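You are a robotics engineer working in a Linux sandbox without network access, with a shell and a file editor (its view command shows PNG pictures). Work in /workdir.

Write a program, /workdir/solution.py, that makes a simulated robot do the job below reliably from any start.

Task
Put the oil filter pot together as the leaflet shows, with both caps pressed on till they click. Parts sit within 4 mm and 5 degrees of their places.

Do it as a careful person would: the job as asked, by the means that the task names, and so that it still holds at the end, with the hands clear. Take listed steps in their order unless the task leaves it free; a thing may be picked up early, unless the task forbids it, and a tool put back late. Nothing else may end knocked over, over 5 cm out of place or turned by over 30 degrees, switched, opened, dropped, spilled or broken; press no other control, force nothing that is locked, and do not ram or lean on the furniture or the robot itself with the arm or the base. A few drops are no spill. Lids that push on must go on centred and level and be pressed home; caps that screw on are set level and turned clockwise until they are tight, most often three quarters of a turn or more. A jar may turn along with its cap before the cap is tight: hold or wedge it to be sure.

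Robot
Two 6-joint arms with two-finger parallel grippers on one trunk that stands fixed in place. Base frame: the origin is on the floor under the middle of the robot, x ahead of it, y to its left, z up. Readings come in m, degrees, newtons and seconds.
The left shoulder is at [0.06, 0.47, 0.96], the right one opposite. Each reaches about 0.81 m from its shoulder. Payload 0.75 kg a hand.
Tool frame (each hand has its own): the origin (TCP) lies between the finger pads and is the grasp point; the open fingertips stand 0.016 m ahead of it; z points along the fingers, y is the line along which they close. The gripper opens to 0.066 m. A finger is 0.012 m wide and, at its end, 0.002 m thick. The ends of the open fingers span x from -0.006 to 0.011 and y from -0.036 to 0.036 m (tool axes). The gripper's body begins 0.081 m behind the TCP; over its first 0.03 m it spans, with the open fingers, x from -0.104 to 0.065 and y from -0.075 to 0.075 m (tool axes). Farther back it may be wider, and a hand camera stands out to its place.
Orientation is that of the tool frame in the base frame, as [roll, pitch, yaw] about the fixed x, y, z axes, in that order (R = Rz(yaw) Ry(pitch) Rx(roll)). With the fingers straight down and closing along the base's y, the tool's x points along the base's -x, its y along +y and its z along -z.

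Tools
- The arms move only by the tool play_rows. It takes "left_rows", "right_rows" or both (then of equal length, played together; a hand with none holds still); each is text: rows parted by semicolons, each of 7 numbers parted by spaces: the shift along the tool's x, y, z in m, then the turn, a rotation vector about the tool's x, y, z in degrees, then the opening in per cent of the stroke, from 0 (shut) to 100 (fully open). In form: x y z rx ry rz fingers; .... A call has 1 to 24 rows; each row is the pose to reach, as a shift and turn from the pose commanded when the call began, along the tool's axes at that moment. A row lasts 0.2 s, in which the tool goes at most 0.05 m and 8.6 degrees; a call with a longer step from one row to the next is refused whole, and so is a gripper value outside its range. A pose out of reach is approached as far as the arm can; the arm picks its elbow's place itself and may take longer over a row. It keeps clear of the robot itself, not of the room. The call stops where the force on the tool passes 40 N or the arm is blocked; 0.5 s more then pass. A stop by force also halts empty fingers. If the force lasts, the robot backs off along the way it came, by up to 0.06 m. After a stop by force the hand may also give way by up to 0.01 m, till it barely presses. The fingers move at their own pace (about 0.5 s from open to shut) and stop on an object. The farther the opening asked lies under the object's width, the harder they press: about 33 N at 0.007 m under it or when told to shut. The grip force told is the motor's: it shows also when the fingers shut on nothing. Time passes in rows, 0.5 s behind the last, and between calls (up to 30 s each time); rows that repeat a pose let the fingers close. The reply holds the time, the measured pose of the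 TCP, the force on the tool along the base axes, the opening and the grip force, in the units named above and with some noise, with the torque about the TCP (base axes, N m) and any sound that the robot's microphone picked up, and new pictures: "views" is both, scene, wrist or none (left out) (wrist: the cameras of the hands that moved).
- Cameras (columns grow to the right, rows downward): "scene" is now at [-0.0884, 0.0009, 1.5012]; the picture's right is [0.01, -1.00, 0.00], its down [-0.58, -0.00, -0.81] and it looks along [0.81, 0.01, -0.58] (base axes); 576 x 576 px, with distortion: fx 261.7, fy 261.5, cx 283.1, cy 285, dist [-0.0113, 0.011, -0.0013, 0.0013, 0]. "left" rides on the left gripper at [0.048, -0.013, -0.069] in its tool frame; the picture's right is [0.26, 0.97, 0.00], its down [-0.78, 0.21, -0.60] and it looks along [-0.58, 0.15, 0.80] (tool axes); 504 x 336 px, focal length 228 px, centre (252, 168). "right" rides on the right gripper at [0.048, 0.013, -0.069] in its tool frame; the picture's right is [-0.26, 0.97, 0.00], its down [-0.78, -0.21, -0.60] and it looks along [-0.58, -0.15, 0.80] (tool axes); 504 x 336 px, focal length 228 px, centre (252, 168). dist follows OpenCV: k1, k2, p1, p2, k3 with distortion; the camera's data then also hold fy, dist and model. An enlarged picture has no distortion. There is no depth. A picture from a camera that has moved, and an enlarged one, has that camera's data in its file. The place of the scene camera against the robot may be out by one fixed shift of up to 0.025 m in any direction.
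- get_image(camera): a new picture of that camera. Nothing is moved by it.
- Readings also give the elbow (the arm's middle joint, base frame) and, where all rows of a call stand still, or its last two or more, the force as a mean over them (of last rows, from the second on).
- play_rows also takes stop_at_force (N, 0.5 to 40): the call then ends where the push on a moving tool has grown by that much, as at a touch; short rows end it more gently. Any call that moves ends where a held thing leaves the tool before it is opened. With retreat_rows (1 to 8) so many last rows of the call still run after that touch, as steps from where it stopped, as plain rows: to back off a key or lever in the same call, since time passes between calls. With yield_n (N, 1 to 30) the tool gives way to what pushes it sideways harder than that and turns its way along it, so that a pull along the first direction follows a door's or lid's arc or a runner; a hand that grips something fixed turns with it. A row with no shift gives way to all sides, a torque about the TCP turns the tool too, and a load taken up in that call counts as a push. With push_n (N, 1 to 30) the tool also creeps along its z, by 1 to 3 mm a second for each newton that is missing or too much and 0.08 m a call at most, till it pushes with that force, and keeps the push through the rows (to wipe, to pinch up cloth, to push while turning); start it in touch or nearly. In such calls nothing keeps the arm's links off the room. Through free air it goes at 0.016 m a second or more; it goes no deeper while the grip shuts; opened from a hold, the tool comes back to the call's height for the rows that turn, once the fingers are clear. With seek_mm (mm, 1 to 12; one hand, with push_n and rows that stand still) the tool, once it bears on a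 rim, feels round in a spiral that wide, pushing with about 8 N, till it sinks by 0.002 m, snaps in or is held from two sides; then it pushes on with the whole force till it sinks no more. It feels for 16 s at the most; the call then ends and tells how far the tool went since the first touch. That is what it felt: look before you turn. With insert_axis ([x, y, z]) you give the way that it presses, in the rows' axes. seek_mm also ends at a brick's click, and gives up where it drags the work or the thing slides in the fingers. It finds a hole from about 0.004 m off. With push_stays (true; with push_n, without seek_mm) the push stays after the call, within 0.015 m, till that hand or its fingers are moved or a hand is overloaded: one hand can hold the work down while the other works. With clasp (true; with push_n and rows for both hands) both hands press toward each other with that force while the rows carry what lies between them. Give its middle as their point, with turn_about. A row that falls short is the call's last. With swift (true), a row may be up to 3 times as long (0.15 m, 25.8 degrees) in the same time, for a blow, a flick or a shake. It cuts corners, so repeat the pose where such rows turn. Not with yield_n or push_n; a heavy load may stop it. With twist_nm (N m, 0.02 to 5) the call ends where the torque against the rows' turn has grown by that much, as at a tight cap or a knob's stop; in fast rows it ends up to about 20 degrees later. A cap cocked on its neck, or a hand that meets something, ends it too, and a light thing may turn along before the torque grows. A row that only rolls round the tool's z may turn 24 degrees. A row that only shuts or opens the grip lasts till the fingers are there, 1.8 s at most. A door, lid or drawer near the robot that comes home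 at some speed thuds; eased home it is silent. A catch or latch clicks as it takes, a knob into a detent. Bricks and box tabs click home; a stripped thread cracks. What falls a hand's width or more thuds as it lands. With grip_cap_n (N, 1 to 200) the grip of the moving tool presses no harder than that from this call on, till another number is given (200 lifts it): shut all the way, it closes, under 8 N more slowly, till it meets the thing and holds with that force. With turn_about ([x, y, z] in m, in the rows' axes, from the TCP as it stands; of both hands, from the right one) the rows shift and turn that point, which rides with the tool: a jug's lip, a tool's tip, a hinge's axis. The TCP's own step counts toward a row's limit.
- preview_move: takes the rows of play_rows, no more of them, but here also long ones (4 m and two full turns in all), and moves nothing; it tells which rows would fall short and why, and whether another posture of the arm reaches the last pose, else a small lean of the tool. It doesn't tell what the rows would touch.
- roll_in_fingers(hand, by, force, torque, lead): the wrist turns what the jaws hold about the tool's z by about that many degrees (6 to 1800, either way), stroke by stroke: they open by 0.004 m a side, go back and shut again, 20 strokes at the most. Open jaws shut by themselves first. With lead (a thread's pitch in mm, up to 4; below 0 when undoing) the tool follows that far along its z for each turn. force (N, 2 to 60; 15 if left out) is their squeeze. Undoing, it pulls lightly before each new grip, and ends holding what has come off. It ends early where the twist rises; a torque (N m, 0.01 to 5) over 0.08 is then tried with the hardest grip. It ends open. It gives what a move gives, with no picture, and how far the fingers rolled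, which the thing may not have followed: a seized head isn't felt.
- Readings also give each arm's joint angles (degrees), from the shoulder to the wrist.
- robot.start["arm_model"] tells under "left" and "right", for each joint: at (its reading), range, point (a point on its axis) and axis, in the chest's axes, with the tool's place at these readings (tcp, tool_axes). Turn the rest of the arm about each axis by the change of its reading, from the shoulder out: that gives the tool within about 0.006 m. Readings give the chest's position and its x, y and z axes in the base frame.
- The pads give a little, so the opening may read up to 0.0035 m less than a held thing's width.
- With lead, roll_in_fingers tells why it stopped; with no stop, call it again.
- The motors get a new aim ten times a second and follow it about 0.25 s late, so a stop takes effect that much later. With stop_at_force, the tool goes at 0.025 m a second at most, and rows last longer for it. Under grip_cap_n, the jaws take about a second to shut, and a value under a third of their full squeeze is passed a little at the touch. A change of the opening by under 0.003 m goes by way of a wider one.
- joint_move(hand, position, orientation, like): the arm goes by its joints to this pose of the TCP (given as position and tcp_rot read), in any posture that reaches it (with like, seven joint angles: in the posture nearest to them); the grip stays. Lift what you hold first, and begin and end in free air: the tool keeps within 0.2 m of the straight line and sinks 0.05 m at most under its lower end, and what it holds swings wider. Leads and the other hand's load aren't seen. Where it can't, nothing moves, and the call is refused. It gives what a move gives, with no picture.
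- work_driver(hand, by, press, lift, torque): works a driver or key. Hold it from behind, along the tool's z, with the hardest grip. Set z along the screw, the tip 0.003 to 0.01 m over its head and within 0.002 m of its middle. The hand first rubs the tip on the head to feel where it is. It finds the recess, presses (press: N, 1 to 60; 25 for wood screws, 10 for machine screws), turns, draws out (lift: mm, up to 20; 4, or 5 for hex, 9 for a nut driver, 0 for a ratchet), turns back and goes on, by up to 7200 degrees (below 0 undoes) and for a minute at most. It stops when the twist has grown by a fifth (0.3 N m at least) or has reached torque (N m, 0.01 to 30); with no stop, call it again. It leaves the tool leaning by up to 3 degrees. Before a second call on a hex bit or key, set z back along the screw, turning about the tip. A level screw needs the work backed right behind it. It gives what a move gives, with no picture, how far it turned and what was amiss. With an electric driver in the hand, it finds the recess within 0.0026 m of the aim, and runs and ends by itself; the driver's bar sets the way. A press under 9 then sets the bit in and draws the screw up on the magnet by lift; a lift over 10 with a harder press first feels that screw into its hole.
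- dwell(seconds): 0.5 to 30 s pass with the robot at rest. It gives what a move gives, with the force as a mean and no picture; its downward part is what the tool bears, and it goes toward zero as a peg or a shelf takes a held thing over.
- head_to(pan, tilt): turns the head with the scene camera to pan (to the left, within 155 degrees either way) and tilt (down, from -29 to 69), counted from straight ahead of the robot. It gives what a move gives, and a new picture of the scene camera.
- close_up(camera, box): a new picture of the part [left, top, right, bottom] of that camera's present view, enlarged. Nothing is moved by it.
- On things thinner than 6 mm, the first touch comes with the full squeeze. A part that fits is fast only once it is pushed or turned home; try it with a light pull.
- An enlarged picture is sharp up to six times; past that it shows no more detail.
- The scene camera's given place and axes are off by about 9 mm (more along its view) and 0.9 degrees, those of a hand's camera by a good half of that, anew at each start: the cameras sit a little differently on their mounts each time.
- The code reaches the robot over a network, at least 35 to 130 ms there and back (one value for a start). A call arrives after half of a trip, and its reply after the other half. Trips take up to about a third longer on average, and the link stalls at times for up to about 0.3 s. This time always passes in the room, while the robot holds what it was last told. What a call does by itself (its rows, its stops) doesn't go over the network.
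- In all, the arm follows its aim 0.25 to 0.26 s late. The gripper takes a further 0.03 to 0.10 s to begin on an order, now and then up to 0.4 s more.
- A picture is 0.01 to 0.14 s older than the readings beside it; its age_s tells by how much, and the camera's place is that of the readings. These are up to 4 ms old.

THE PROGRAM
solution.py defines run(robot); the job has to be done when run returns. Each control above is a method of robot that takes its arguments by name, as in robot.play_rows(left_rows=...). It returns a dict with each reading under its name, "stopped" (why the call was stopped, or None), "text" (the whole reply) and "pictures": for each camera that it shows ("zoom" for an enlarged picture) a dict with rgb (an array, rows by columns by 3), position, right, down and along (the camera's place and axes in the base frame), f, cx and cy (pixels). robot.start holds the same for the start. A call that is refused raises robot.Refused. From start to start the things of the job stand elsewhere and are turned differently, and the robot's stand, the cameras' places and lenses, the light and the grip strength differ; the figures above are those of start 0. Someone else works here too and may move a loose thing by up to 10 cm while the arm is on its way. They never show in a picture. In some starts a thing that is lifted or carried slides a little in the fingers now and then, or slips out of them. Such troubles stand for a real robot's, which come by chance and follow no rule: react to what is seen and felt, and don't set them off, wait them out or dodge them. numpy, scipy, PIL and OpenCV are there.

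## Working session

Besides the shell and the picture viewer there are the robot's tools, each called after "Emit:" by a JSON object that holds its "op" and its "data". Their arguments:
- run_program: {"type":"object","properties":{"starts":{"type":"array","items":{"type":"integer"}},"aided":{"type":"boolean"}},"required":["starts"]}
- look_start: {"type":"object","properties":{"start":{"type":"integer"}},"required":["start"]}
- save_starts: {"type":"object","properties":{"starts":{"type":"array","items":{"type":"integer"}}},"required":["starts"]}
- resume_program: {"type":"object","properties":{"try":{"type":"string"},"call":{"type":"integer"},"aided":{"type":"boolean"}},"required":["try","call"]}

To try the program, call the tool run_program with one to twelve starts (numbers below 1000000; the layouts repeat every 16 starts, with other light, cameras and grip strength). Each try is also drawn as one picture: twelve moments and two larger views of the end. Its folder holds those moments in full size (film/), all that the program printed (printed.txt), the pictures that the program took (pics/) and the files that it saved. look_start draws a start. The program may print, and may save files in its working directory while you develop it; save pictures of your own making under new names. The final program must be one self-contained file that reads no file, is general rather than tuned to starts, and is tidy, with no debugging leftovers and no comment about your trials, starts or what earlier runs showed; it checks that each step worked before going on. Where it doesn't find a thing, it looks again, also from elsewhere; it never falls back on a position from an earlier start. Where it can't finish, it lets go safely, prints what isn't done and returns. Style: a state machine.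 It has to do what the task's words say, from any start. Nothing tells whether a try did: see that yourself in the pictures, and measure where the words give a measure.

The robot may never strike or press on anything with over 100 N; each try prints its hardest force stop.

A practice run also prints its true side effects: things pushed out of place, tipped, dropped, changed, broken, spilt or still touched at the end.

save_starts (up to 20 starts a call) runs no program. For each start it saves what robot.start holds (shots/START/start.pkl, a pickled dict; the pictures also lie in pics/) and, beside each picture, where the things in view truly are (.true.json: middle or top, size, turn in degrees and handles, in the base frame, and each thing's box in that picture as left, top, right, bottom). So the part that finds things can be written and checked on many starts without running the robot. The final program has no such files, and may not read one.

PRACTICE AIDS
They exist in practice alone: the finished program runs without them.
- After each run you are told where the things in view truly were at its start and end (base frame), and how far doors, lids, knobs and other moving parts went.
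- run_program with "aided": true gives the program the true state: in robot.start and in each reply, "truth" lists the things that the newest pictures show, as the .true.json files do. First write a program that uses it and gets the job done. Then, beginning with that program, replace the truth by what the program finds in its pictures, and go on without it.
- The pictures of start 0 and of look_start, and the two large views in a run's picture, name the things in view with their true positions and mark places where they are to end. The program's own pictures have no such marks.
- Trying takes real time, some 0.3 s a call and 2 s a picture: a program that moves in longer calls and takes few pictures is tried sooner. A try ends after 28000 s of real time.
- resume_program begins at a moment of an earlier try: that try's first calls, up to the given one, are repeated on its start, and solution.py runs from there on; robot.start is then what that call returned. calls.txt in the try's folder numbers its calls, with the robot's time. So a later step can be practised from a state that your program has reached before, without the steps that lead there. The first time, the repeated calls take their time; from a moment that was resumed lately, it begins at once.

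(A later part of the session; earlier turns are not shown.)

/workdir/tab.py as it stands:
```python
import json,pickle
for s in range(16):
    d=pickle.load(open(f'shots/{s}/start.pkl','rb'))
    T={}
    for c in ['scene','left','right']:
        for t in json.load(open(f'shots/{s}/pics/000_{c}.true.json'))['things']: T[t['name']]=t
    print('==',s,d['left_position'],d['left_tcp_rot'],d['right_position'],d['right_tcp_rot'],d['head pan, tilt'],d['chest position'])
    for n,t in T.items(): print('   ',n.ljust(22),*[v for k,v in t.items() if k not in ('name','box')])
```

```bash
cd /workdir; sed -i "s/d\['head pan, tilt'\],d\['chest position'\]/d.get('head pan, tilt'),d.get('chest position')/" tab.py; python3 tab.py | tail -n +25 | grep -v "paper towel"; python3 -c "
import pickle
d=pickle.load(open('shots/2/start.pkl','rb'))
print(d['text']); print(d.keys())"
```

```text
== 2 [0.272, 0.2272, 1.1775] [179.3, -0.5, 180.0] [0.301, -0.4693, 1.1574] [179.9, -0.6, 179.9] None [0.0001, 0.0001, 0.9599]
    oil filter pot         [0.408, 0.077, 0.988] [0.23, 0.132, 0.125] -90.0 0 [0.926, 1.051]
    filter bowl            [0.345, 0.488, 0.962] [0.138, 0.138, 0.072] 150.0 0 [0.926, 0.998]
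    support disc           [0.506, 0.425, 0.927] [0.054, 0.054, 0.009] -116.0 19 [0.911, 0.943]
    felt filter ring       [0.44, 0.319, 0.931] [0.054, 0.054, 0.01] 169.0 0 [0.926, 0.936]
    charcoal cartridge     [0.345, 0.345, 0.935] [0.054, 0.054, 0.018] -90.0 0 [0.926, 0.944]
    mesh strainer          [0.392, -0.138, 0.941] [0.138, 0.138, 0.03] -90.0 0 [0.926, 0.956]
    oil pot lid            [0.39, -0.31, 0.951] [0.138, 0.138, 0.051] -90.0 0 [0.926, 0.977]
    clamp cap              [0.506, 0.118, 0.928] [0.034, 0.034, 0.014] -77.0 26 [0.912, 0.943]
    spout cap              [0.482, 0.254, 0.935] [0.023, 0.023, 0.018] 104.0 0 [0.926, 0.944]
    oil pot leaflet        [0.412, -0.664, 1.047] [0.42, 0.193, 0.265] -93.0 0 [0.914, 1.179]
    oil pot board          [0.393, 0.08, 0.92] [0.94, 0.2, 0.012] -90.0 0 [0.914, 0.926]
    tongs                  [0.6, 0.195, 0.929] [0.269, 0.045, 0.03] -86.0 0 [0.914, 0.944] [[0.583, 0.226, 0.929]]
    deep fryer heat dial   [0.698, -0.615, 1.004] [[0.696, -0.615, 1.004]] turns [-1.0, 0.0, 0.0] [0.705, -0.615, 1.004] 270.0 [270.0, 0.0]
== 3 [0.3193, 0.309, 1.1778] [179.7, -0.7, 179.9] [0.3009, -0.4695, 1.1572] [179.9, -0.6, 179.9] [4.2, 42.7] [-0.0, 0.0002, 0.96]
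    oil filter pot         [0.46, 0.118, 0.988] [0.23, 0.132, 0.125] -90.0 0 [0.926, 1.051]
    filter bowl            [0.457, 0.583, 0.962] [0.138, 0.138, 0.072] 7.0 0 [0.926, 0.998]
    support disc           [0.387, 0.393, 0.93] [0.054, 0.054, 0.009] -96.0 0 [0.926, 0.935]
    felt filter ring       [0.517, 0.447, 0.931] [0.054, 0.054, 0.01] -177.0 0 [0.926, 0.936]
    charcoal cartridge     [0.564, 0.368, 0.93] [0.054, 0.054, 0.018] -61.0 16 [0.911, 0.948]
    mesh strainer          [0.445, -0.098, 0.941] [0.138, 0.138, 0.03] -90.0 0 [0.926, 0.956]
    oil pot lid            [0.404, -0.284, 0.951] [0.138, 0.138, 0.051] 107.0 0 [0.926, 0.977]
    clamp cap              [0.452, 0.444, 0.933] [0.034, 0.034, 0.014] -113.0 0 [0.926, 0.94]
    spout cap              [0.346, 0.196, 0.935] [0.023, 0.023, 0.018] -52.0 0 [0.926, 0.944]
    oil pot leaflet        [0.447, -0.607, 1.047] [0.42, 0.193, 0.265] -87.0 0 [0.914, 1.179]
    oil pot board          [0.445, 0.12, 0.92] [0.94, 0.2, 0.012] -90.0 0 [0.914, 0.926]
    tongs                  [0.65, 0.245, 0.929] [0.269, 0.045, 0.03] -86.0 0 [0.914, 0.944] [[0.633, 0.276, 0.929]]
== 4 [0.2929, 0.1995, 1.1779] [179.4, -0.4, -180.0] [0.3006, -0.4708, 1.157] [-179.9, -0.7, 180.0] None [0.0001, 0.0001, 0.9601]
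    oil filter pot         [0.47, 0.072, 0.988] [0.23, 0.132, 0.125] -89.0 0 [0.926, 1.051]
    filter bowl            [0.433, 0.485, 0.962] [0.138, 0.138, 0.072] 95.0 0 [0.926, 0.998]
    support disc           [0.569, 0.251, 0.926] [0.054, 0.054, 0.009] -92.0 15 [0.914, 0.937]
    felt filter ring       [0.522, 0.348, 0.931] [0.054, 0.054, 0.01] -152.0 0 [0.926, 0.936]
    charcoal cartridge     [0.458, 0.257, 0.935] [0.054, 0.054, 0.018] 89.0 0 [0.926, 0.944]
    mesh strainer          [0.405, -0.144, 0.941] [0.138, 0.138, 0.03] -96.0 0 [0.926, 0.956]
    oil pot lid            [0.464, -0.316, 0.951] [0.138, 0.138, 0.051] -89.0 0 [0.926, 0.977]
    spout cap              [0.361, 0.073, 0.935] [0.023, 0.023, 0.018] -88.0 0 [0.926, 0.944]
    oil pot leaflet        [0.469, -0.652, 1.047] [0.42, 0.193, 0.265] -92.0 0 [0.914, 1.179]
    oil pot board          [0.455, 0.074, 0.92] [0.94, 0.2, 0.012] -89.0 0 [0.914, 0.926]
    tongs                  [0.65, 0.195, 0.929] [0.269, 0.045, 0.03] -86.0 0 [0.914, 0.944] [[0.633, 0.226, 0.929]]
== 5 [0.2996, 0.1877, 1.1777] [179.5, -0.5, 179.9] [0.3008, -0.4704, 1.1571] [-179.9, -0.7, -180.0] [2.2, 50.5] [0.0001, 0.0, 0.96]
    oil filter pot         [0.465, 0.029, 0.988] [0.23, 0.132, 0.125] -91.0 0 [0.926, 1.051]
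    filter bowl            [0.464, 0.45, 0.962] [0.138, 0.138, 0.072] 1.0 0 [0.926, 0.998]
    support disc           [0.558, 0.218, 0.929] [0.054, 0.054, 0.009] 118.0 25 [0.91, 0.949]
    felt filter ring       [0.535, 0.326, 0.931] [0.054, 0.054, 0.01] 168.0 0 [0.926, 0.936]
    charcoal cartridge     [0.38, 0.333, 0.935] [0.054, 0.054, 0.018] -22.0 0 [0.926, 0.944]
    mesh strainer          [0.446, -0.186, 0.941] [0.138, 0.138, 0.03] -91.0 0 [0.926, 0.956]
    oil pot lid            [0.414, -0.376, 0.951] [0.138, 0.138, 0.051] -71.0 0 [0.926, 0.977]
    clamp cap              [0.477, 0.21, 0.933] [0.034, 0.034, 0.014] -148.0 0 [0.926, 0.94]
    spout cap              [0.47, 0.272, 0.935] [0.023, 0.023, 0.018] -8.0 0 [0.926, 0.944]
    oil pot leaflet        [0.451, -0.717, 1.047] [0.42, 0.193, 0.265] -89.0 0 [0.914, 1.179]
    oil pot board          [0.45, 0.032, 0.92] [0.94, 0.2, 0.012] -91.0 0 [0.914, 0.926]
    tongs                  [0.65, 0.145, 0.929] [0.269, 0.045, 0.03] -86.0 0 [0.914, 0.944] [[0.633, 0.176, 0.929]]
== 6 [0.2658, 0.2337, 1.2] [179.6, -0.5, 179.9] [0.3007, -0.4698, 1.1574] [179.9, -0.6, 179.9] None [-0.0001, 0.0001, 0.96]
    oil filter pot         [0.467, 0.122, 0.988] [0.23, 0.132, 0.125] -89.0 0 [0.926, 1.051]
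    filter bowl            [0.4, 0.531, 0.962] [0.138, 0.138, 0.072] -94.0 0 [0.926, 0.998]
    support disc           [0.355, 0.051, 0.93] [0.054, 0.054, 0.009] 168.0 0 [0.926, 0.935]
    felt filter ring       [0.535, 0.396, 0.931] [0.054, 0.054, 0.01] 124.0 0 [0.926, 0.936]
    charcoal cartridge     [0.527, 0.531, 0.935] [0.054, 0.054, 0.018] -21.0 0 [0.926, 0.944]
    mesh strainer          [0.457, -0.094, 0.941] [0.138, 0.138, 0.03] -89.0 0 [0.926, 0.956]
    oil pot lid            [0.461, -0.266, 0.951] [0.138, 0.138, 0.051] -89.0 0 [0.926, 0.977]
    clamp cap              [0.563, 0.322, 0.927] [0.034, 0.034, 0.014] 120.0 22 [0.912, 0.943]
    spout cap              [0.376, 0.379, 0.935] [0.023, 0.023, 0.018] 42.0 0 [0.926, 0.944]
    oil pot leaflet        [0.46, -0.616, 1.047] [0.42, 0.193, 0.265] -94.0 0 [0.914, 1.179]
    oil pot board          [0.452, 0.124, 0.92] [0.94, 0.2, 0.012] -89.0 0 [0.914, 0.926]
== 7 [0.2255, 0.6807, 1.1734] [-179.2, -0.8, -179.9] [0.3006, -0.4694, 1.1575] [179.9, -0.6, -180.0] [-0.6, 47.4] [-0.0001, -0.0001, 0.9599]
    oil filter pot         [0.483, 0.007, 0.988] [0.23, 0.132, 0.125] 44.0 0 [0.926, 1.051]
    filter bowl            [0.562, 0.39, 0.962] [0.138, 0.138, 0.072] 1.0 0 [0.926, 0.998]
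    support disc           [0.428, 0.384, 0.93] [0.054, 0.054, 0.009] -16.0 0 [0.926, 0.935]
    felt filter ring       [0.546, 0.272, 0.931] [0.054, 0.054, 0.01] -173.0 0 [0.926, 0.936]
    charcoal cartridge     [0.426, 0.277, 0.935] [0.054, 0.054, 0.018] 20.0 0 [0.926, 0.944]
    mesh strainer          [0.508, -0.219, 0.941] [0.138, 0.138, 0.03] -90.0 0 [0.926, 0.956]
    oil pot lid            [0.492, -0.403, 0.951] [0.138, 0.138, 0.051] -14.0 0 [0.926, 0.977]
    clamp cap              [0.442, 0.189, 0.933] [0.034, 0.034, 0.014] -170.0 0 [0.926, 0.94]
    spout cap              [0.507, 0.17, 0.935] [0.023, 0.023, 0.018] -163.0 0 [0.926, 0.944]
    oil pot leaflet        [0.51, -0.742, 1.047] [0.42, 0.193, 0.265] -89.0 0 [0.914, 1.179]
== 8 [0.264, 0.1196, 1.1774] [179.3, -0.3, 179.8] [0.2654, -0.1133, 1.1773] [-179.4, -0.5, -179.7] None [0.0001, -0.0001, 0.96]
    oil filter pot         [0.47, -0.034, 0.988] [0.23, 0.132, 0.125] -89.0 0 [0.926, 1.051]
    filter bowl            [0.507, 0.406, 0.962] [0.138, 0.138, 0.072] -167.0 0 [0.926, 0.998]
    support disc           [0.438, 0.143, 0.93] [0.054, 0.054, 0.009] -108.0 0 [0.926, 0.935]
    felt filter ring       [0.485, 0.234, 0.931] [0.054, 0.054, 0.01] 147.0 0 [0.926, 0.936]
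    charcoal cartridge     [0.375, 0.326, 0.935] [0.054, 0.054, 0.018] 0.0 0 [0.926, 0.944]
    mesh strainer          [0.458, -0.25, 0.941] [0.138, 0.138, 0.03] -89.0 0 [0.926, 0.956]
    oil pot lid            [0.46, -0.422, 0.951] [0.138, 0.138, 0.051] -89.0 0 [0.926, 0.977]
    clamp cap              [0.56, 0.247, 0.929] [0.034, 0.034, 0.014] -165.0 33 [0.912, 0.946]
    spout cap              [0.521, 0.13, 0.935] [0.023, 0.023, 0.018] -146.0 0 [0.926, 0.944]
    oil pot board          [0.455, -0.032, 0.92] [0.94, 0.2, 0.012] -89.0 0 [0.914, 0.926]
== 9 [0.2769, 0.2194, 1.1778] [179.5, -0.6, 179.8] [0.3007, -0.4709, 1.1571] [180.0, -0.6, 180.0] None [0.0001, 0.0, 0.9598]
    oil filter pot         [0.41, 0.118, 0.988] [0.23, 0.132, 0.125] -90.0 0 [0.926, 1.051]
    filter bowl            [0.43, 0.575, 0.962] [0.138, 0.138, 0.072] 39.0 0 [0.926, 0.998]
    support disc           [0.311, 0.319, 0.93] [0.054, 0.054, 0.009] -17.0 0 [0.926, 0.935]
    felt filter ring       [0.522, 0.121, 0.919] [0.054, 0.054, 0.01] -171.0 0 [0.914, 0.924]
    charcoal cartridge     [0.302, 0.087, 0.935] [0.054, 0.054, 0.018] 6.0 0 [0.926, 0.944]
    mesh strainer          [0.395, -0.098, 0.941] [0.138, 0.138, 0.03] -90.0 0 [0.926, 0.956]
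    oil pot lid            [0.369, -0.293, 0.951] [0.138, 0.138, 0.051] 172.0 0 [0.926, 0.977]
    clamp cap              [0.398, 0.41, 0.933] [0.034, 0.034, 0.014] -128.0 0 [0.926, 0.94]
    spout cap              [0.509, 0.381, 0.923] [0.023, 0.023, 0.018] -118.0 0 [0.914, 0.932]
    oil pot leaflet        [0.403, -0.603, 1.047] [0.42, 0.193, 0.265] -95.0 0 [0.914, 1.179]
    oil pot board          [0.395, 0.12, 0.92] [0.94, 0.2, 0.012] -90.0 0 [0.914, 0.926]
    tongs                  [0.6, 0.245, 0.929] [0.269, 0.045, 0.03] -86.0 0 [0.914, 0.944] [[0.583, 0.276, 0.929]]
    deep fryer heat dial   [0.698, -0.565, 1.004] [[0.696, -0.565, 1.004]] turns [-1.0, 0.0, 0.0] [0.705, -0.565, 1.004] 270.0 [270.0, 0.0]
    corner drawer          [0.477, -0.609, 0.772] [[0.269, -0.609, 0.803]] slides [-1.0, 0.0, 0.0] 0.0 [0.0, 0.38]
== 10 [0.2889, 0.2047, 1.1777] [179.4, -0.6, 179.9] [0.3005, -0.4692, 1.1568] [179.9, -0.8, 180.0] None [-0.0, 0.0001, 0.9599]
    oil filter pot         [0.505, 0.091, 0.988] [0.23, 0.132, 0.125] -90.0 0 [0.926, 1.051]
    filter bowl            [0.517, 0.523, 0.962] [0.138, 0.138, 0.072] 57.0 0 [0.926, 0.998]
    support disc           [0.553, 0.272, 0.93] [0.054, 0.054, 0.009] -47.0 0 [0.926, 0.935]
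    felt filter ring       [0.493, 0.355, 0.931] [0.054, 0.054, 0.01] 178.0 0 [0.926, 0.936]
    charcoal cartridge     [0.399, 0.269, 0.935] [0.054, 0.054, 0.018] 173.0 0 [0.926, 0.944]
    mesh strainer          [0.515, -0.113, 0.941] [0.138, 0.138, 0.03] -174.0 0 [0.926, 0.956]
    oil pot lid            [0.441, -0.304, 0.951] [0.138, 0.138, 0.051] -66.0 0 [0.926, 0.977]
    clamp cap              [0.383, 0.092, 0.93] [0.034, 0.034, 0.014] -172.0 38 [0.913, 0.947]
    spout cap              [0.612, 0.122, 0.923] [0.023, 0.023, 0.018] 0.0 0 [0.914, 0.932]
    oil pot leaflet        [0.508, -0.636, 1.047] [0.42, 0.193, 0.265] -93.0 0 [0.914, 1.179]
    oil pot board          [0.49, 0.093, 0.92] [0.94, 0.2, 0.012] -90.0 0 [0.914, 0.926]
== 11 [0.2811, 0.3101, 1.1783] [179.6, -0.6, -180.0] [0.3007, -0.4692, 1.1573] [179.9, -0.6, -179.8] [12.3, 50.2] [0.0, -0.0, 0.9599]
    oil filter pot         [0.403, 0.116, 0.988] [0.23, 0.132, 0.125] -90.0 0 [0.926, 1.051]
    filter bowl            [0.337, 0.531, 0.962] [0.138, 0.138, 0.072] -3.0 0 [0.926, 0.998]
    support disc           [0.428, 0.299, 0.93] [0.054, 0.054, 0.009] 149.0 0 [0.926, 0.935]
    felt filter ring       [0.438, 0.384, 0.931] [0.054, 0.054, 0.01] -90.0 0 [0.926, 0.936]
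    charcoal cartridge     [0.338, 0.384, 0.935] [0.054, 0.054, 0.018] -90.0 0 [0.926, 0.944]
    mesh strainer          [0.387, -0.099, 0.941] [0.138, 0.138, 0.03] -90.0 0 [0.926, 0.956]
    oil pot lid            [0.386, -0.271, 0.951] [0.138, 0.138, 0.051] -90.0 0 [0.926, 0.977]
    clamp cap              [0.523, 0.408, 0.921] [0.034, 0.034, 0.014] -98.0 0 [0.914, 0.928]
    spout cap              [0.276, 0.296, 0.923] [0.023, 0.023, 0.018] 2.0 0 [0.914, 0.932]
    oil pot leaflet        [0.41, -0.628, 1.047] [0.42, 0.193, 0.265] -87.0 0 [0.914, 1.179]
    oil pot board          [0.388, 0.119, 0.92] [0.94, 0.2, 0.012] -90.0 0 [0.914, 0.926]
    tongs                  [0.6, 0.245, 0.929] [0.269, 0.045, 0.03] -86.0 0 [0.914, 0.944] [[0.583, 0.276, 0.929]]
    deep fryer heat dial   [0.698, -0.565, 1.004] [[0.696, -0.565, 1.004]] turns [-1.0, 0.0, 0.0] [0.705, -0.565, 1.004] 270.0 [270.0, 0.0]
    corner drawer          [0.477, -0.609, 0.772] [[0.269, -0.609, 0.803]] slides [-1.0, 0.0, 0.0] 0.0 [0.0, 0.38]
== 12 [0.3131, 0.2784, 1.179] [179.5, -0.5, 180.0] [0.3003, -0.47, 1.1571] [179.9, -0.6, 180.0] [9.4, 35.7] [-0.0, 0.0, 0.96]
    oil filter pot         [0.392, 0.09, 0.988] [0.23, 0.132, 0.125] -167.0 0 [0.926, 1.051]
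    filter bowl            [0.419, 0.542, 0.962] [0.138, 0.138, 0.072] 176.0 0 [0.926, 0.998]
    support disc           [0.497, 0.223, 0.93] [0.054, 0.054, 0.009] 81.0 27 [0.912, 0.948]
    felt filter ring       [0.445, 0.385, 0.931] [0.054, 0.054, 0.01] -90.0 0 [0.926, 0.936]
    charcoal cartridge     [0.306, 0.394, 0.935] [0.054, 0.054, 0.018] 37.0 0 [0.926, 0.944]
    mesh strainer          [0.437, -0.1, 0.941] [0.138, 0.138, 0.03] 97.0 0 [0.926, 0.956]
    oil pot lid            [0.401, -0.261, 0.951] [0.138, 0.138, 0.051] 87.0 0 [0.926, 0.977]
    clamp cap              [0.523, 0.313, 0.921] [0.034, 0.034, 0.014] -77.0 0 [0.914, 0.928]
    spout cap              [0.51, 0.394, 0.923] [0.023, 0.023, 0.018] -94.0 0 [0.914, 0.932]
    oil pot leaflet        [0.411, -0.603, 1.047] [0.42, 0.193, 0.265] -86.0 0 [0.914, 1.179]
    oil pot board          [0.395, 0.12, 0.92] [0.94, 0.2, 0.012] -90.0 0 [0.914, 0.926]
    tongs                  [0.6, 0.245, 0.929] [0.269, 0.045, 0.03] -86.0 0 [0.914, 0.944] [[0.583, 0.276, 0.929]]
    deep fryer heat dial   [0.698, -0.565, 1.004] [[0.696, -0.565, 1.004]] turns [-1.0, 0.0, 0.0] [0.705, -0.565, 1.004] 270.0 [270.0, 0.0]
    corner drawer          [0.477, -0.609, 0.772] [[0.269, -0.609, 0.803]] slides [-1.0, 0.0, 0.0] 0.0 [0.0, 0.38]
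== 13 [0.2937, 0.2977, 1.1795] [179.7, -0.6, 179.9] [0.3009, -0.4705, 1.1573] [-179.9, -0.6, 179.7] None [0.0, 0.0002, 0.96]
    oil filter pot         [0.488, 0.132, 0.988] [0.23, 0.132, 0.125] 124.0 0 [0.926, 1.051]
    filter bowl            [0.499, 0.568, 0.962] [0.138, 0.138, 0.072] 155.0 0 [0.926, 0.998]
    support disc           [0.455, 0.316, 0.93] [0.054, 0.054, 0.009] 179.0 0 [0.926, 0.935]
    felt filter ring       [0.631, 0.376, 0.931] [0.054, 0.054, 0.01] -11.0 0 [0.926, 0.936]
    charcoal cartridge     [0.535, 0.379, 0.935] [0.054, 0.054, 0.018] -119.0 0 [0.926, 0.944]
    mesh strainer          [0.545, -0.098, 0.941] [0.138, 0.138, 0.03] -90.0 0 [0.926, 0.956]
    oil pot lid            [0.5, -0.286, 0.951] [0.138, 0.138, 0.051] -77.0 0 [0.926, 0.977]
    clamp cap              [0.665, 0.134, 0.921] [0.034, 0.034, 0.014] 172.0 0 [0.914, 0.929]
    spout cap              [0.587, 0.296, 0.935] [0.023, 0.023, 0.018] 119.0 0 [0.926, 0.944]
    oil pot leaflet        [0.554, -0.615, 1.047] [0.42, 0.193, 0.265] -94.0 0 [0.914, 1.179]
    oil pot board          [0.545, 0.12, 0.92] [0.94, 0.2, 0.012] -90.0 0 [0.914, 0.926]
== 14 [0.2549, 0.1359, 1.1766] [179.3, -0.5, 179.7] [0.2686, -0.1059, 1.1773] [-179.3, -0.5, -179.8] [-0.7, 43.0] [-0.0001, -0.0, 0.96]
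    oil filter pot         [0.454, -0.022, 0.988] [0.23, 0.132, 0.125] -90.0 0 [0.926, 1.051]
    filter bowl            [0.502, 0.381, 0.962] [0.138, 0.138, 0.072] 78.0 0 [0.926, 0.998]
    support disc           [0.39, 0.155, 0.93] [0.054, 0.054, 0.009] -90.0 0 [0.926, 0.935]
    felt filter ring       [0.551, 0.229, 0.927] [0.054, 0.054, 0.01] 156.0 19 [0.911, 0.944]
    charcoal cartridge     [0.39, 0.245, 0.935] [0.054, 0.054, 0.018] -90.0 0 [0.926, 0.944]
    mesh strainer          [0.437, -0.238, 0.941] [0.138, 0.138, 0.03] -90.0 0 [0.926, 0.956]
    oil pot lid            [0.469, -0.422, 0.951] [0.138, 0.138, 0.051] -81.0 0 [0.926, 0.977]
    clamp cap              [0.37, 0.309, 0.933] [0.034, 0.034, 0.014] 77.0 0 [0.926, 0.94]
    spout cap              [0.557, 0.152, 0.923] [0.023, 0.023, 0.018] 63.0 0 [0.914, 0.932]
    oil pot board          [0.439, -0.02, 0.92] [0.94, 0.2, 0.012] -90.0 0 [0.914, 0.926]
== 15 [0.2673, 0.2324, 1.1777] [179.4, -0.5, 179.9] [0.3007, -0.4695, 1.1571] [179.9, -0.6, 179.9] None [0.0, 0.0001, 0.96]
    oil filter pot         [0.46, 0.118, 0.988] [0.23, 0.132, 0.125] -90.0 0 [0.926, 1.051]
    filter bowl            [0.475, 0.581, 0.962] [0.138, 0.138, 0.072] -180.0 0 [0.926, 0.998]
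    support disc           [0.352, 0.251, 0.93] [0.054, 0.054, 0.009] -179.0 0 [0.926, 0.935]
    felt filter ring       [0.53, 0.354, 0.931] [0.054, 0.054, 0.01] -176.0 0 [0.926, 0.936]
    charcoal cartridge     [0.361, 0.388, 0.935] [0.054, 0.054, 0.018] -100.0 0 [0.926, 0.944]
    mesh strainer          [0.445, -0.098, 0.941] [0.138, 0.138, 0.03] -90.0 0 [0.926, 0.956]
    oil pot lid            [0.445, -0.27, 0.951] [0.138, 0.138, 0.051] -90.0 0 [0.926, 0.977]
    spout cap              [0.356, 0.098, 0.935] [0.023, 0.023, 0.018] -17.0 0 [0.926, 0.944]
    oil pot leaflet        [0.462, -0.603, 1.047] [0.42, 0.193, 0.265] -92.0 0 [0.914, 1.179]
    oil pot board          [0.445, 0.12, 0.92] [0.94, 0.2, 0.012] -90.0 0 [0.914, 0.926]
time_s: 0.0
left_position: [0.272, 0.2272, 1.1775]
left_tcp_rot: [179.3, -0.5, 180.0]
left_ft_force: [0.4, 0.1, -0.1]
left_ft_torque: [-0.02, -0.03, -0.01]
left_finger_gap: 0.0659
left_finger_force: 0.1
left_joint angles: [48.9, -2.2, 0.0, 69.5, 0.0, 113.5, 48.8]
left_elbow: [0.092, 0.434, 1.2621]
right_position: [0.301, -0.4693, 1.1574]
right_tcp_rot: [179.9, -0.6, 179.9]
right_ft_force: [0.6, 0.0, 0.9]
right_ft_torque: [0.0, 0.02, 0.04]
right_finger_gap: 0.0659
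right_finger_force: 0.0
right_joint angles: [0.1, -19.1, 0.0, 90.8, 0.1, 108.9, 0.1]
right_elbow: [0.0181, -0.4699, 1.2631]
chest position: [0.0001, 0.0001, 0.9599]
chest axes: [[1.0, 0.0, 0.0], [0.0, 1.0, 0.0], [0.0, 0.0, 1.0]]
dict_keys(['stopped', 'text', 'time_s', 'left_position', 'left_tcp_rot', 'left_ft_force', 'left_ft_torque', 'left_finger_gap', 'left_finger_force', 'left_joint angles', 'left_elbow', 'right_position', 'right_tcp_rot', 'right_ft_force', 'right_ft_torque', 'right_finger_gap', 'right_finger_force', 'right_joint angles', 'right_elbow', 'chest position', 'chest axes', 'pictures', 'arm_model'])
```

View /workdir/runs/003_start0/pics/002_zoom.png

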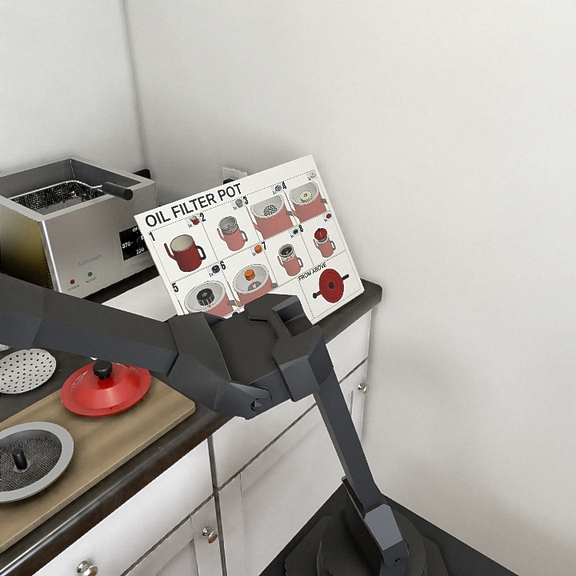

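View /workdir/runs/003_start0/film.png

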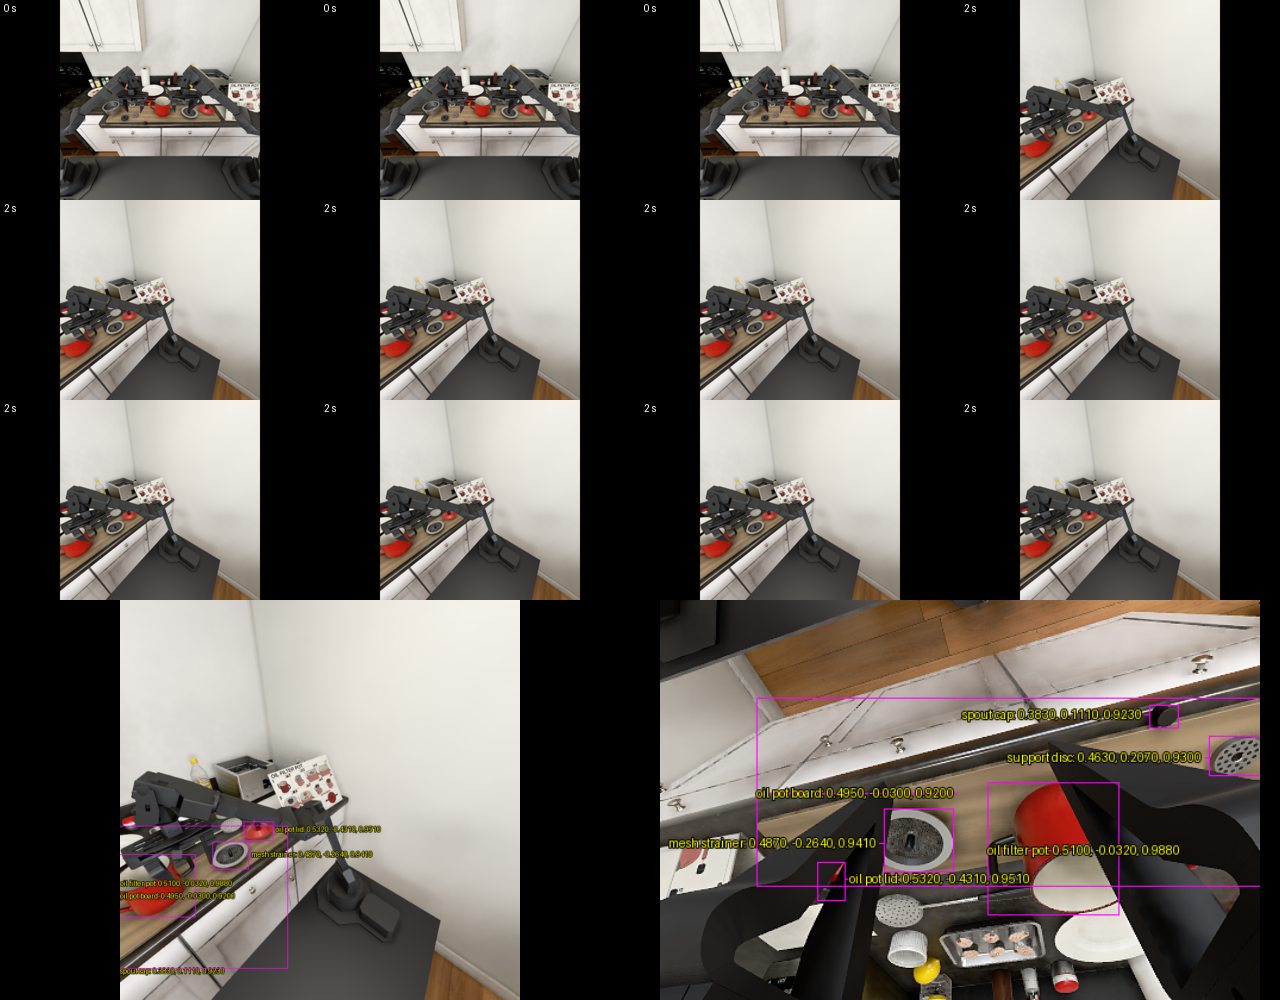

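```bash
cd /workdir; cat > solution.py <<'E'
import numpy as np
from scipy.spatial.transform import Rotation as Rot
def proj(p,X):
    d=np.asarray(X)-p['position']; z=d@p['along']
    return p['cx']+p['f']*(d@p['right'])/z, p['cy']+p['f']*(d@p['down'])/z
def zoom(robot,cam,p,X,h):
    u,v=proj(p,X)
    return robot.close_up(camera=cam,box=[int(u-h),int(v-h),int(u+h),int(v+h)])
def run(robot):
    T={t['name']:t for t in robot.start['truth']}
    print(robot.start['truth'][0])
    r=robot.joint_move(hand='left',position=[0.2,0.65,1.2],orientation=[180,0,180]); print(r['text'])
    r=robot.joint_move(hand='right',position=[0.12,-0.8,1.1],orientation=[180,0,120]); print(r['text'])
    r=robot.head_to(pan=-50,tilt=30)
    p=r['pictures']['scene']
    T={t['name']:t for t in r['truth']}
    c=np.array(T['oil pot leaflet']['centre'])
    zoom(robot,'scene',p,c,70)
    zoom(robot,'scene',p,c+[0,0.1,0],44)
    zoom(robot,'scene',p,c-[0,0.1,0],44)
    r=robot.head_to(pan=0,tilt=45)
    p=r['pictures']['scene']
    T={t['name']:t for t in r['truth']}
    for n in ['oil filter pot','filter bowl','felt filter ring','mesh strainer','oil pot lid']:
        zoom(robot,'scene',p,T[n]['centre'],48)
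E
```

```text
(no output)
```

Emit:
{"op": "run_program", "data": {"starts": [11], "aided": true}}

```text
start 11: the program ran to its end; ended at 9 s after 12 calls; force stops 0; side effects: none; picture: runs/004_start11/film.png
truly, at the start (base frame, m): oil filter pot middle [0.403, 0.116, 0.988], turned -90.0 degrees; filter bowl middle [0.337, 0.531, 0.962], turned -3.0 degrees; support disc middle [0.428, 0.299, 0.93], turned 149.0 degrees; felt filter ring middle [0.438, 0.384, 0.931], turned -90.0 degrees; charcoal cartridge middle [0.338, 0.384, 0.935], turned -90.0 degrees; mesh strainer middle [0.387, -0.099, 0.941], turned -90.0 degrees; oil pot lid middle [0.386, -0.271, 0.951], turned -90.0 degrees; clamp cap middle [0.523, 0.408, 0.921], turned -98.0 degrees; spout cap middle [0.276, 0.296, 0.923], turned 2.0 degrees; oil pot leaflet middle [0.41, -0.628, 1.047], turned -87.0 degrees; oil pot board middle [0.388, 0.119, 0.92], turned -90.0 degrees; sheet of paper towel middle [0.605, -0.46, 0.914], its own corners [[0.53, -0.32, 0.914], [0.53, -0.6, 0.914], [0.68, -0.6, 0.914], [0.68, -0.32, 0.915]], 100% lying open; tongs middle [0.6, 0.245, 0.929], turned -86.0 degrees; deep fryer heat dial middle [0.698, -0.565, 1.004], turned to 270.0 degrees (shut 270.0, open 0.0); corner drawer middle [0.477, -0.609, 0.772], slid to 0.0 (shut 0.0, open 0.38)
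truly, at the end (base frame, m): oil filter pot middle [0.403, 0.116, 0.988], turned -90.0 degrees; filter bowl middle [0.337, 0.531, 0.962], turned -3.0 degrees; support disc middle [0.428, 0.299, 0.93], turned 149.0 degrees; felt filter ring middle [0.438, 0.384, 0.931], turned -90.0 degrees; charcoal cartridge middle [0.338, 0.384, 0.935], turned -90.0 degrees; mesh strainer middle [0.387, -0.099, 0.941], turned -90.0 degrees; oil pot lid middle [0.386, -0.271, 0.951], turned -90.0 degrees; clamp cap middle [0.523, 0.408, 0.921], turned -98.0 degrees; spout cap middle [0.276, 0.296, 0.923], turned 2.0 degrees; oil pot leaflet middle [0.41, -0.628, 1.047], turned -87.0 degrees
truly, parts that move: deep fryer heat dial turns from 270 (shut) to 0 (open) degrees: 270 at the start, 270 to 270 on the way, 270 at the end; corner drawer slides from 0 (shut) to 380 (open) mm: 0 at the start, 0 to 0 on the way, 0 at the end
{'name': 'oil filter pot', 'centre': [0.403, 0.116, 0.988], 'size': [0.23, 0.132, 0.125], 'yaw': -90.0, 'tilt': 0, 'foot_top_z': [0.926, 1.051]}
time_s: 2.5
left_position: [0.2034, 0.6525, 1.1966]
left_tcp_rot: [-179.4, -0.4, -180.0]
left_ft_force: [1.6, 1.1, 3.1]
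left_ft_torque: [0.04, -0.1, -0.01]
left_finger_gap: 0.0659
left_finger_force: 0.1
left_joint angles: [-51.8, -17.7, 0.0, 81.5, 0.0, 117.0, -51.9]
left_elbow: [0.0391, 0.443, 1.2641]
right_position: [0.3007, -0.4692, 1.1574]
right_tcp_rot: [179.8, -0.6, -179.8]
right_ft_force: [0.4, -0.3, -1.4]
right_ft_torque: [-0.01, -0.08, 0.0]
right_finger_gap: 0.0659
right_finger_force: 0.0
right_joint angles: [0.1, -19.1, 0.0, 90.9, 0.2, 108.9, -0.1]
right_elbow: [0.018, -0.4699, 1.2631]
chest position: [0.0, -0.0, 0.9599]
chest axes: [[1.0, 0.0, 0.0], [0.0, 1.0, 0.0], [0.0, 0.0, 1.0]]
head pan, tilt: [12.3, 50.2]
time_s: 5.1
left_position: [0.2032, 0.6521, 1.1966]
left_tcp_rot: [-179.3, -0.5, 179.9]
left_ft_force: [1.2, 1.1, 0.3]
left_ft_torque: [-0.03, -0.01, -0.02]
left_finger_gap: 0.0659
left_finger_force: 0.0
left_joint angles: [-51.8, -17.7, 0.0, 81.6, 0.0, 117.0, -51.9]
left_elbow: [0.0391, 0.443, 1.2641]
right_position: [0.1674, -0.777, 1.1046]
right_tcp_rot: [178.9, 0.3, 143.5]
right_ft_force: [-4.5, 5.7, -0.1]
right_ft_torque: [-1.0, -0.6, 0.25]
right_finger_gap: 0.0659
right_finger_force: 0.1
right_joint angles: [-71.3, -5.8, 0.0, 88.2, 1.1, 98.0, -34.7]
right_elbow: [0.069, -0.498, 1.2641]
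chest position: [-0.0002, 0.0002, 0.9599]
chest axes: [[1.0, -0.0002, 0.0002], [0.0002, 1.0, -0.0003], [-0.0002, 0.0003, 1.0]]
head pan, tilt: [12.3, 50.2]
stops so far: 1
stopped (right hand): the arm was blocked (hand on something outside); the commanded pose is now the measured one
```

```bash
cd /workdir; ls runs/004_start11/pics | grep png; cat > mont.py <<'E'
import sys
from PIL import Image, ImageDraw
def mont(files,out,cols=2,w=None,label=True):
    ims=[Image.open(f).convert('RGB') for f in files]
    if w: ims=[i.resize((w,int(i.height*w/i.width)),Image.LANCZOS) for i in ims]
    W=max(i.width for i in ims);H=max(i.height for i in ims)
    rows=(len(ims)+cols-1)//cols
    M=Image.new('RGB',(W*cols,H*rows))
    for k,i in enumerate(ims):
        if label: ImageDraw.Draw(i).text((3,3),'/'.join(files[k].split('/')[-3:]).replace('/pics',''),fill=(255,255,0))
        M.paste(i,((k%cols)*W,(k//cols)*H))
    M.save(out)
if __name__=='__main__':
    mont(sys.argv[4:],sys.argv[1],int(sys.argv[2]),int(sys.argv[3]) or None)
E
cd runs/004_start11/pics; python3 /workdir/mont.py /tmp/a.png 2 0 001_scene.png 002_zoom.png 003_zoom.png 004_zoom.png;  python3 /workdir/mont.py /tmp/b.png 3 0 005_scene.png 006_zoom.png 007_zoom.png 008_zoom.png 009_zoom.png 010_zoom.png
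```

```text
000_left.png
000_right.png
000_scene.png
004_scene.png
005_zoom.png
006_zoom.png
007_zoom.png
008_scene.png
009_zoom.png
010_zoom.png
011_zoom.png
012_zoom.png
013_zoom.pngTraceback (most recent call last):
  File "/workdir/mont.py", line 14, in <module>
    mont(sys.argv[4:],sys.argv[1],int(sys.argv[2]),int(sys.argv[3]) or None)
    ~~~~^^^^^^^^^^^^^^^^^^^^^^^^^^^^^^^^^^^^^^^^^^^^^^^^^^^^^^^^^^^^^^^^^^^^
  File "/workdir/mont.py", line 4, in mont
    ims=[Image.open(f).convert('RGB') for f in files]
         ~~~~~~~~~~^^^
    fp = builtins.open(filename, "rb")
FileNotFoundError: [Errno 2] No such file or directory: '001_scene.png'
Traceback (most recent call last):
  File "/workdir/mont.py", line 14, in <module>
    mont(sys.argv[4:],sys.argv[1],int(sys.argv[2]),int(sys.argv[3]) or None)
    ~~~~^^^^^^^^^^^^^^^^^^^^^^^^^^^^^^^^^^^^^^^^^^^^^^^^^^^^^^^^^^^^^^^^^^^^
  File "/workdir/mont.py", line 4, in mont
    ims=[Image.open(f).convert('RGB') for f in files]
         ~~~~~~~~~~^^^
FileNotFoundError: [Errno 2] No such file or directory: '005_scene.png'
```

View /tmp/a.png

```text
The path /tmp/a.png does not exist. Please provide a valid path.
```

View /tmp/b.png

```text
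The path /tmp/b.png does not exist. Please provide a valid path.
```

```bash
cd /workdir/runs/004_start11/pics; python3 /workdir/mont.py /tmp/a.png 2 0 004_scene.png 005_zoom.png 006_zoom.png 007_zoom.png;  python3 /workdir/mont.py /tmp/b.png 3 0 008_scene.png 009_zoom.png 010_zoom.png 011_zoom.png 012_zoom.png 013_zoom.png
```

```text
(no output)
```

View /tmp/a.png

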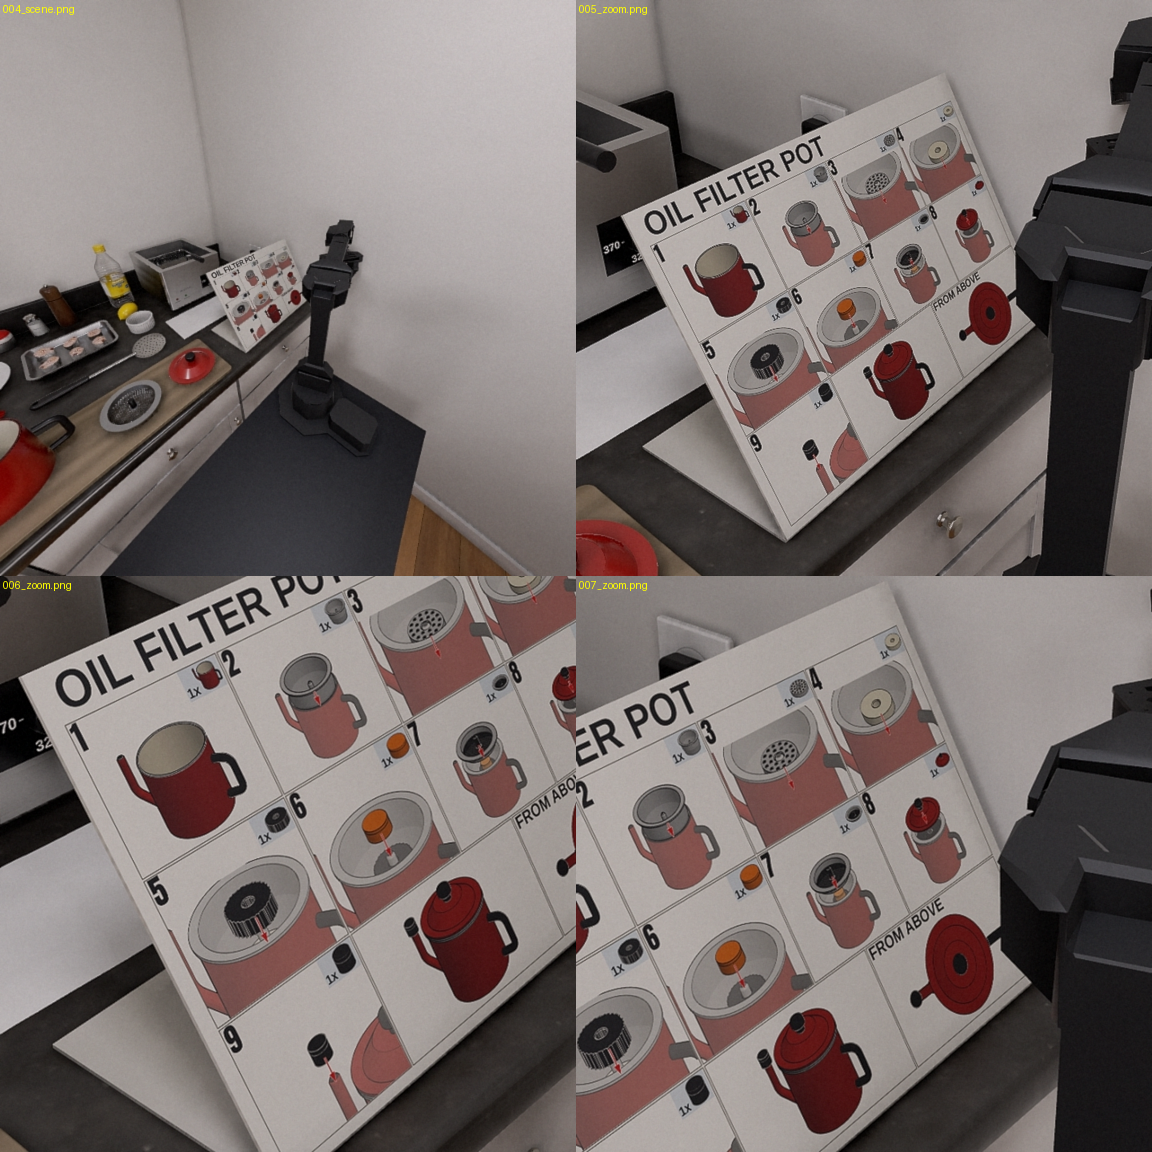

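View /tmp/b.png

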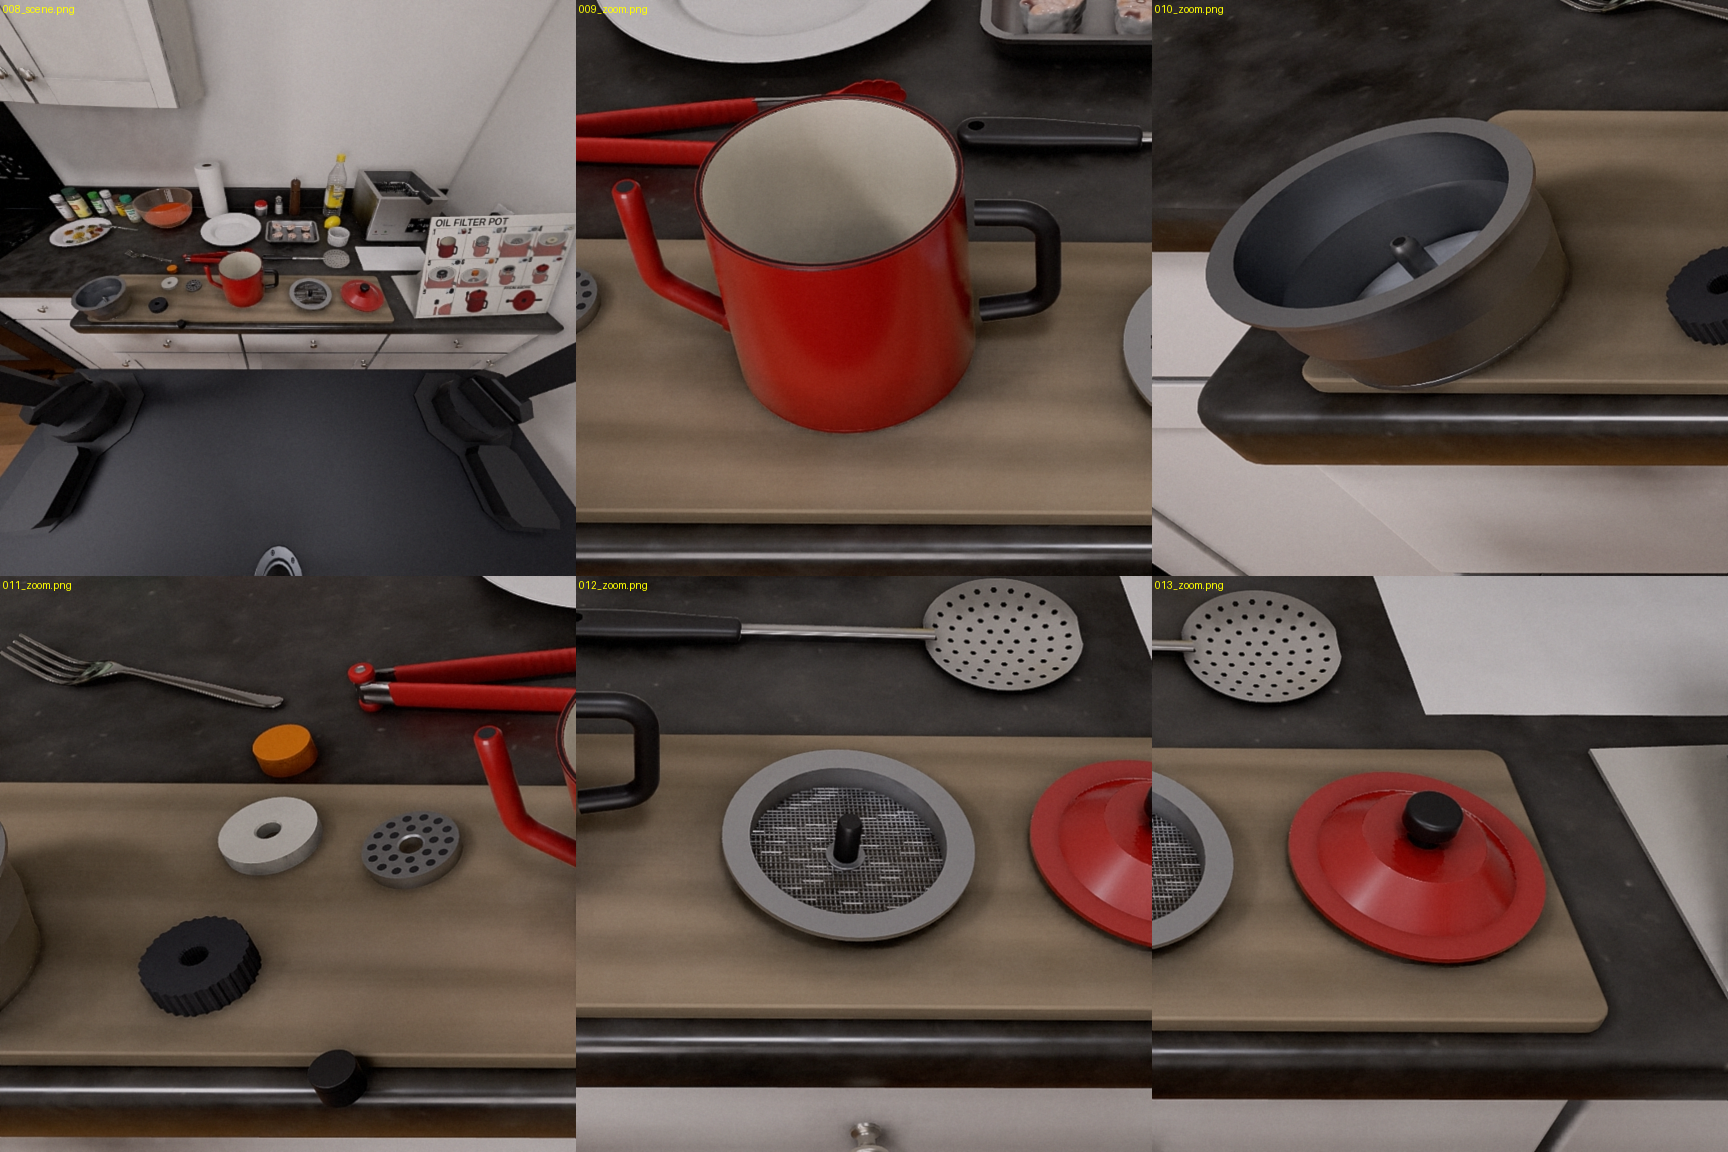

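```bash
cd /workdir
cat > solution.py <<'E'
import numpy as np
from scipy.spatial.transform import Rotation as Rot
def proj(p,X):
    d=np.asarray(X)-p['position']; z=d@p['along']
    return p['cx']+p['f']*(d@p['right'])/z, p['cy']+p['f']*(d@p['down'])/z
def zoom(robot,cam,p,X,h):
    u,v=proj(p,X)
    return robot.close_up(camera=cam,box=[int(u-h),int(v-h),int(u+h),int(v+h)])
def show(r,h='left'):
    print(r['time_s'],r[h+'_position'],r[h+'_tcp_rot'],r[h+'_joint angles'],r[h+'_finger_gap'],r[h+'_ft_force'],r['stopped'])
def run(robot):
    r=robot.head_to(pan=15,tilt=10)
    p=r['pictures']['scene']
    P=np.array([0.3,0.2,1.2])
    for yaw in [180,90,0,-90]:
        try:
            r=robot.joint_move(hand='left',position=list(P),orientation=[180,0,yaw+25]); show(r)
        except robot.Refused as e:
            print(e); continue
        zoom(robot,'scene',p,P+[0,0,0.09],80)
    r=robot.joint_move(hand='left',position=list(P),orientation=[180,0,205]); show(r)
    for g in [100,80,50,20,0]:
        r=robot.play_rows(left_rows=f'0 0 0 0 0 0 {g};0 0 0 0 0 0 {g};0 0 0 0 0 0 {g}',views='wrist'); show(r)
    zoom(robot,'scene',p,P+[0,0,0.09],80)
    print(r['text'])
E
```

```text
(no output)
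```

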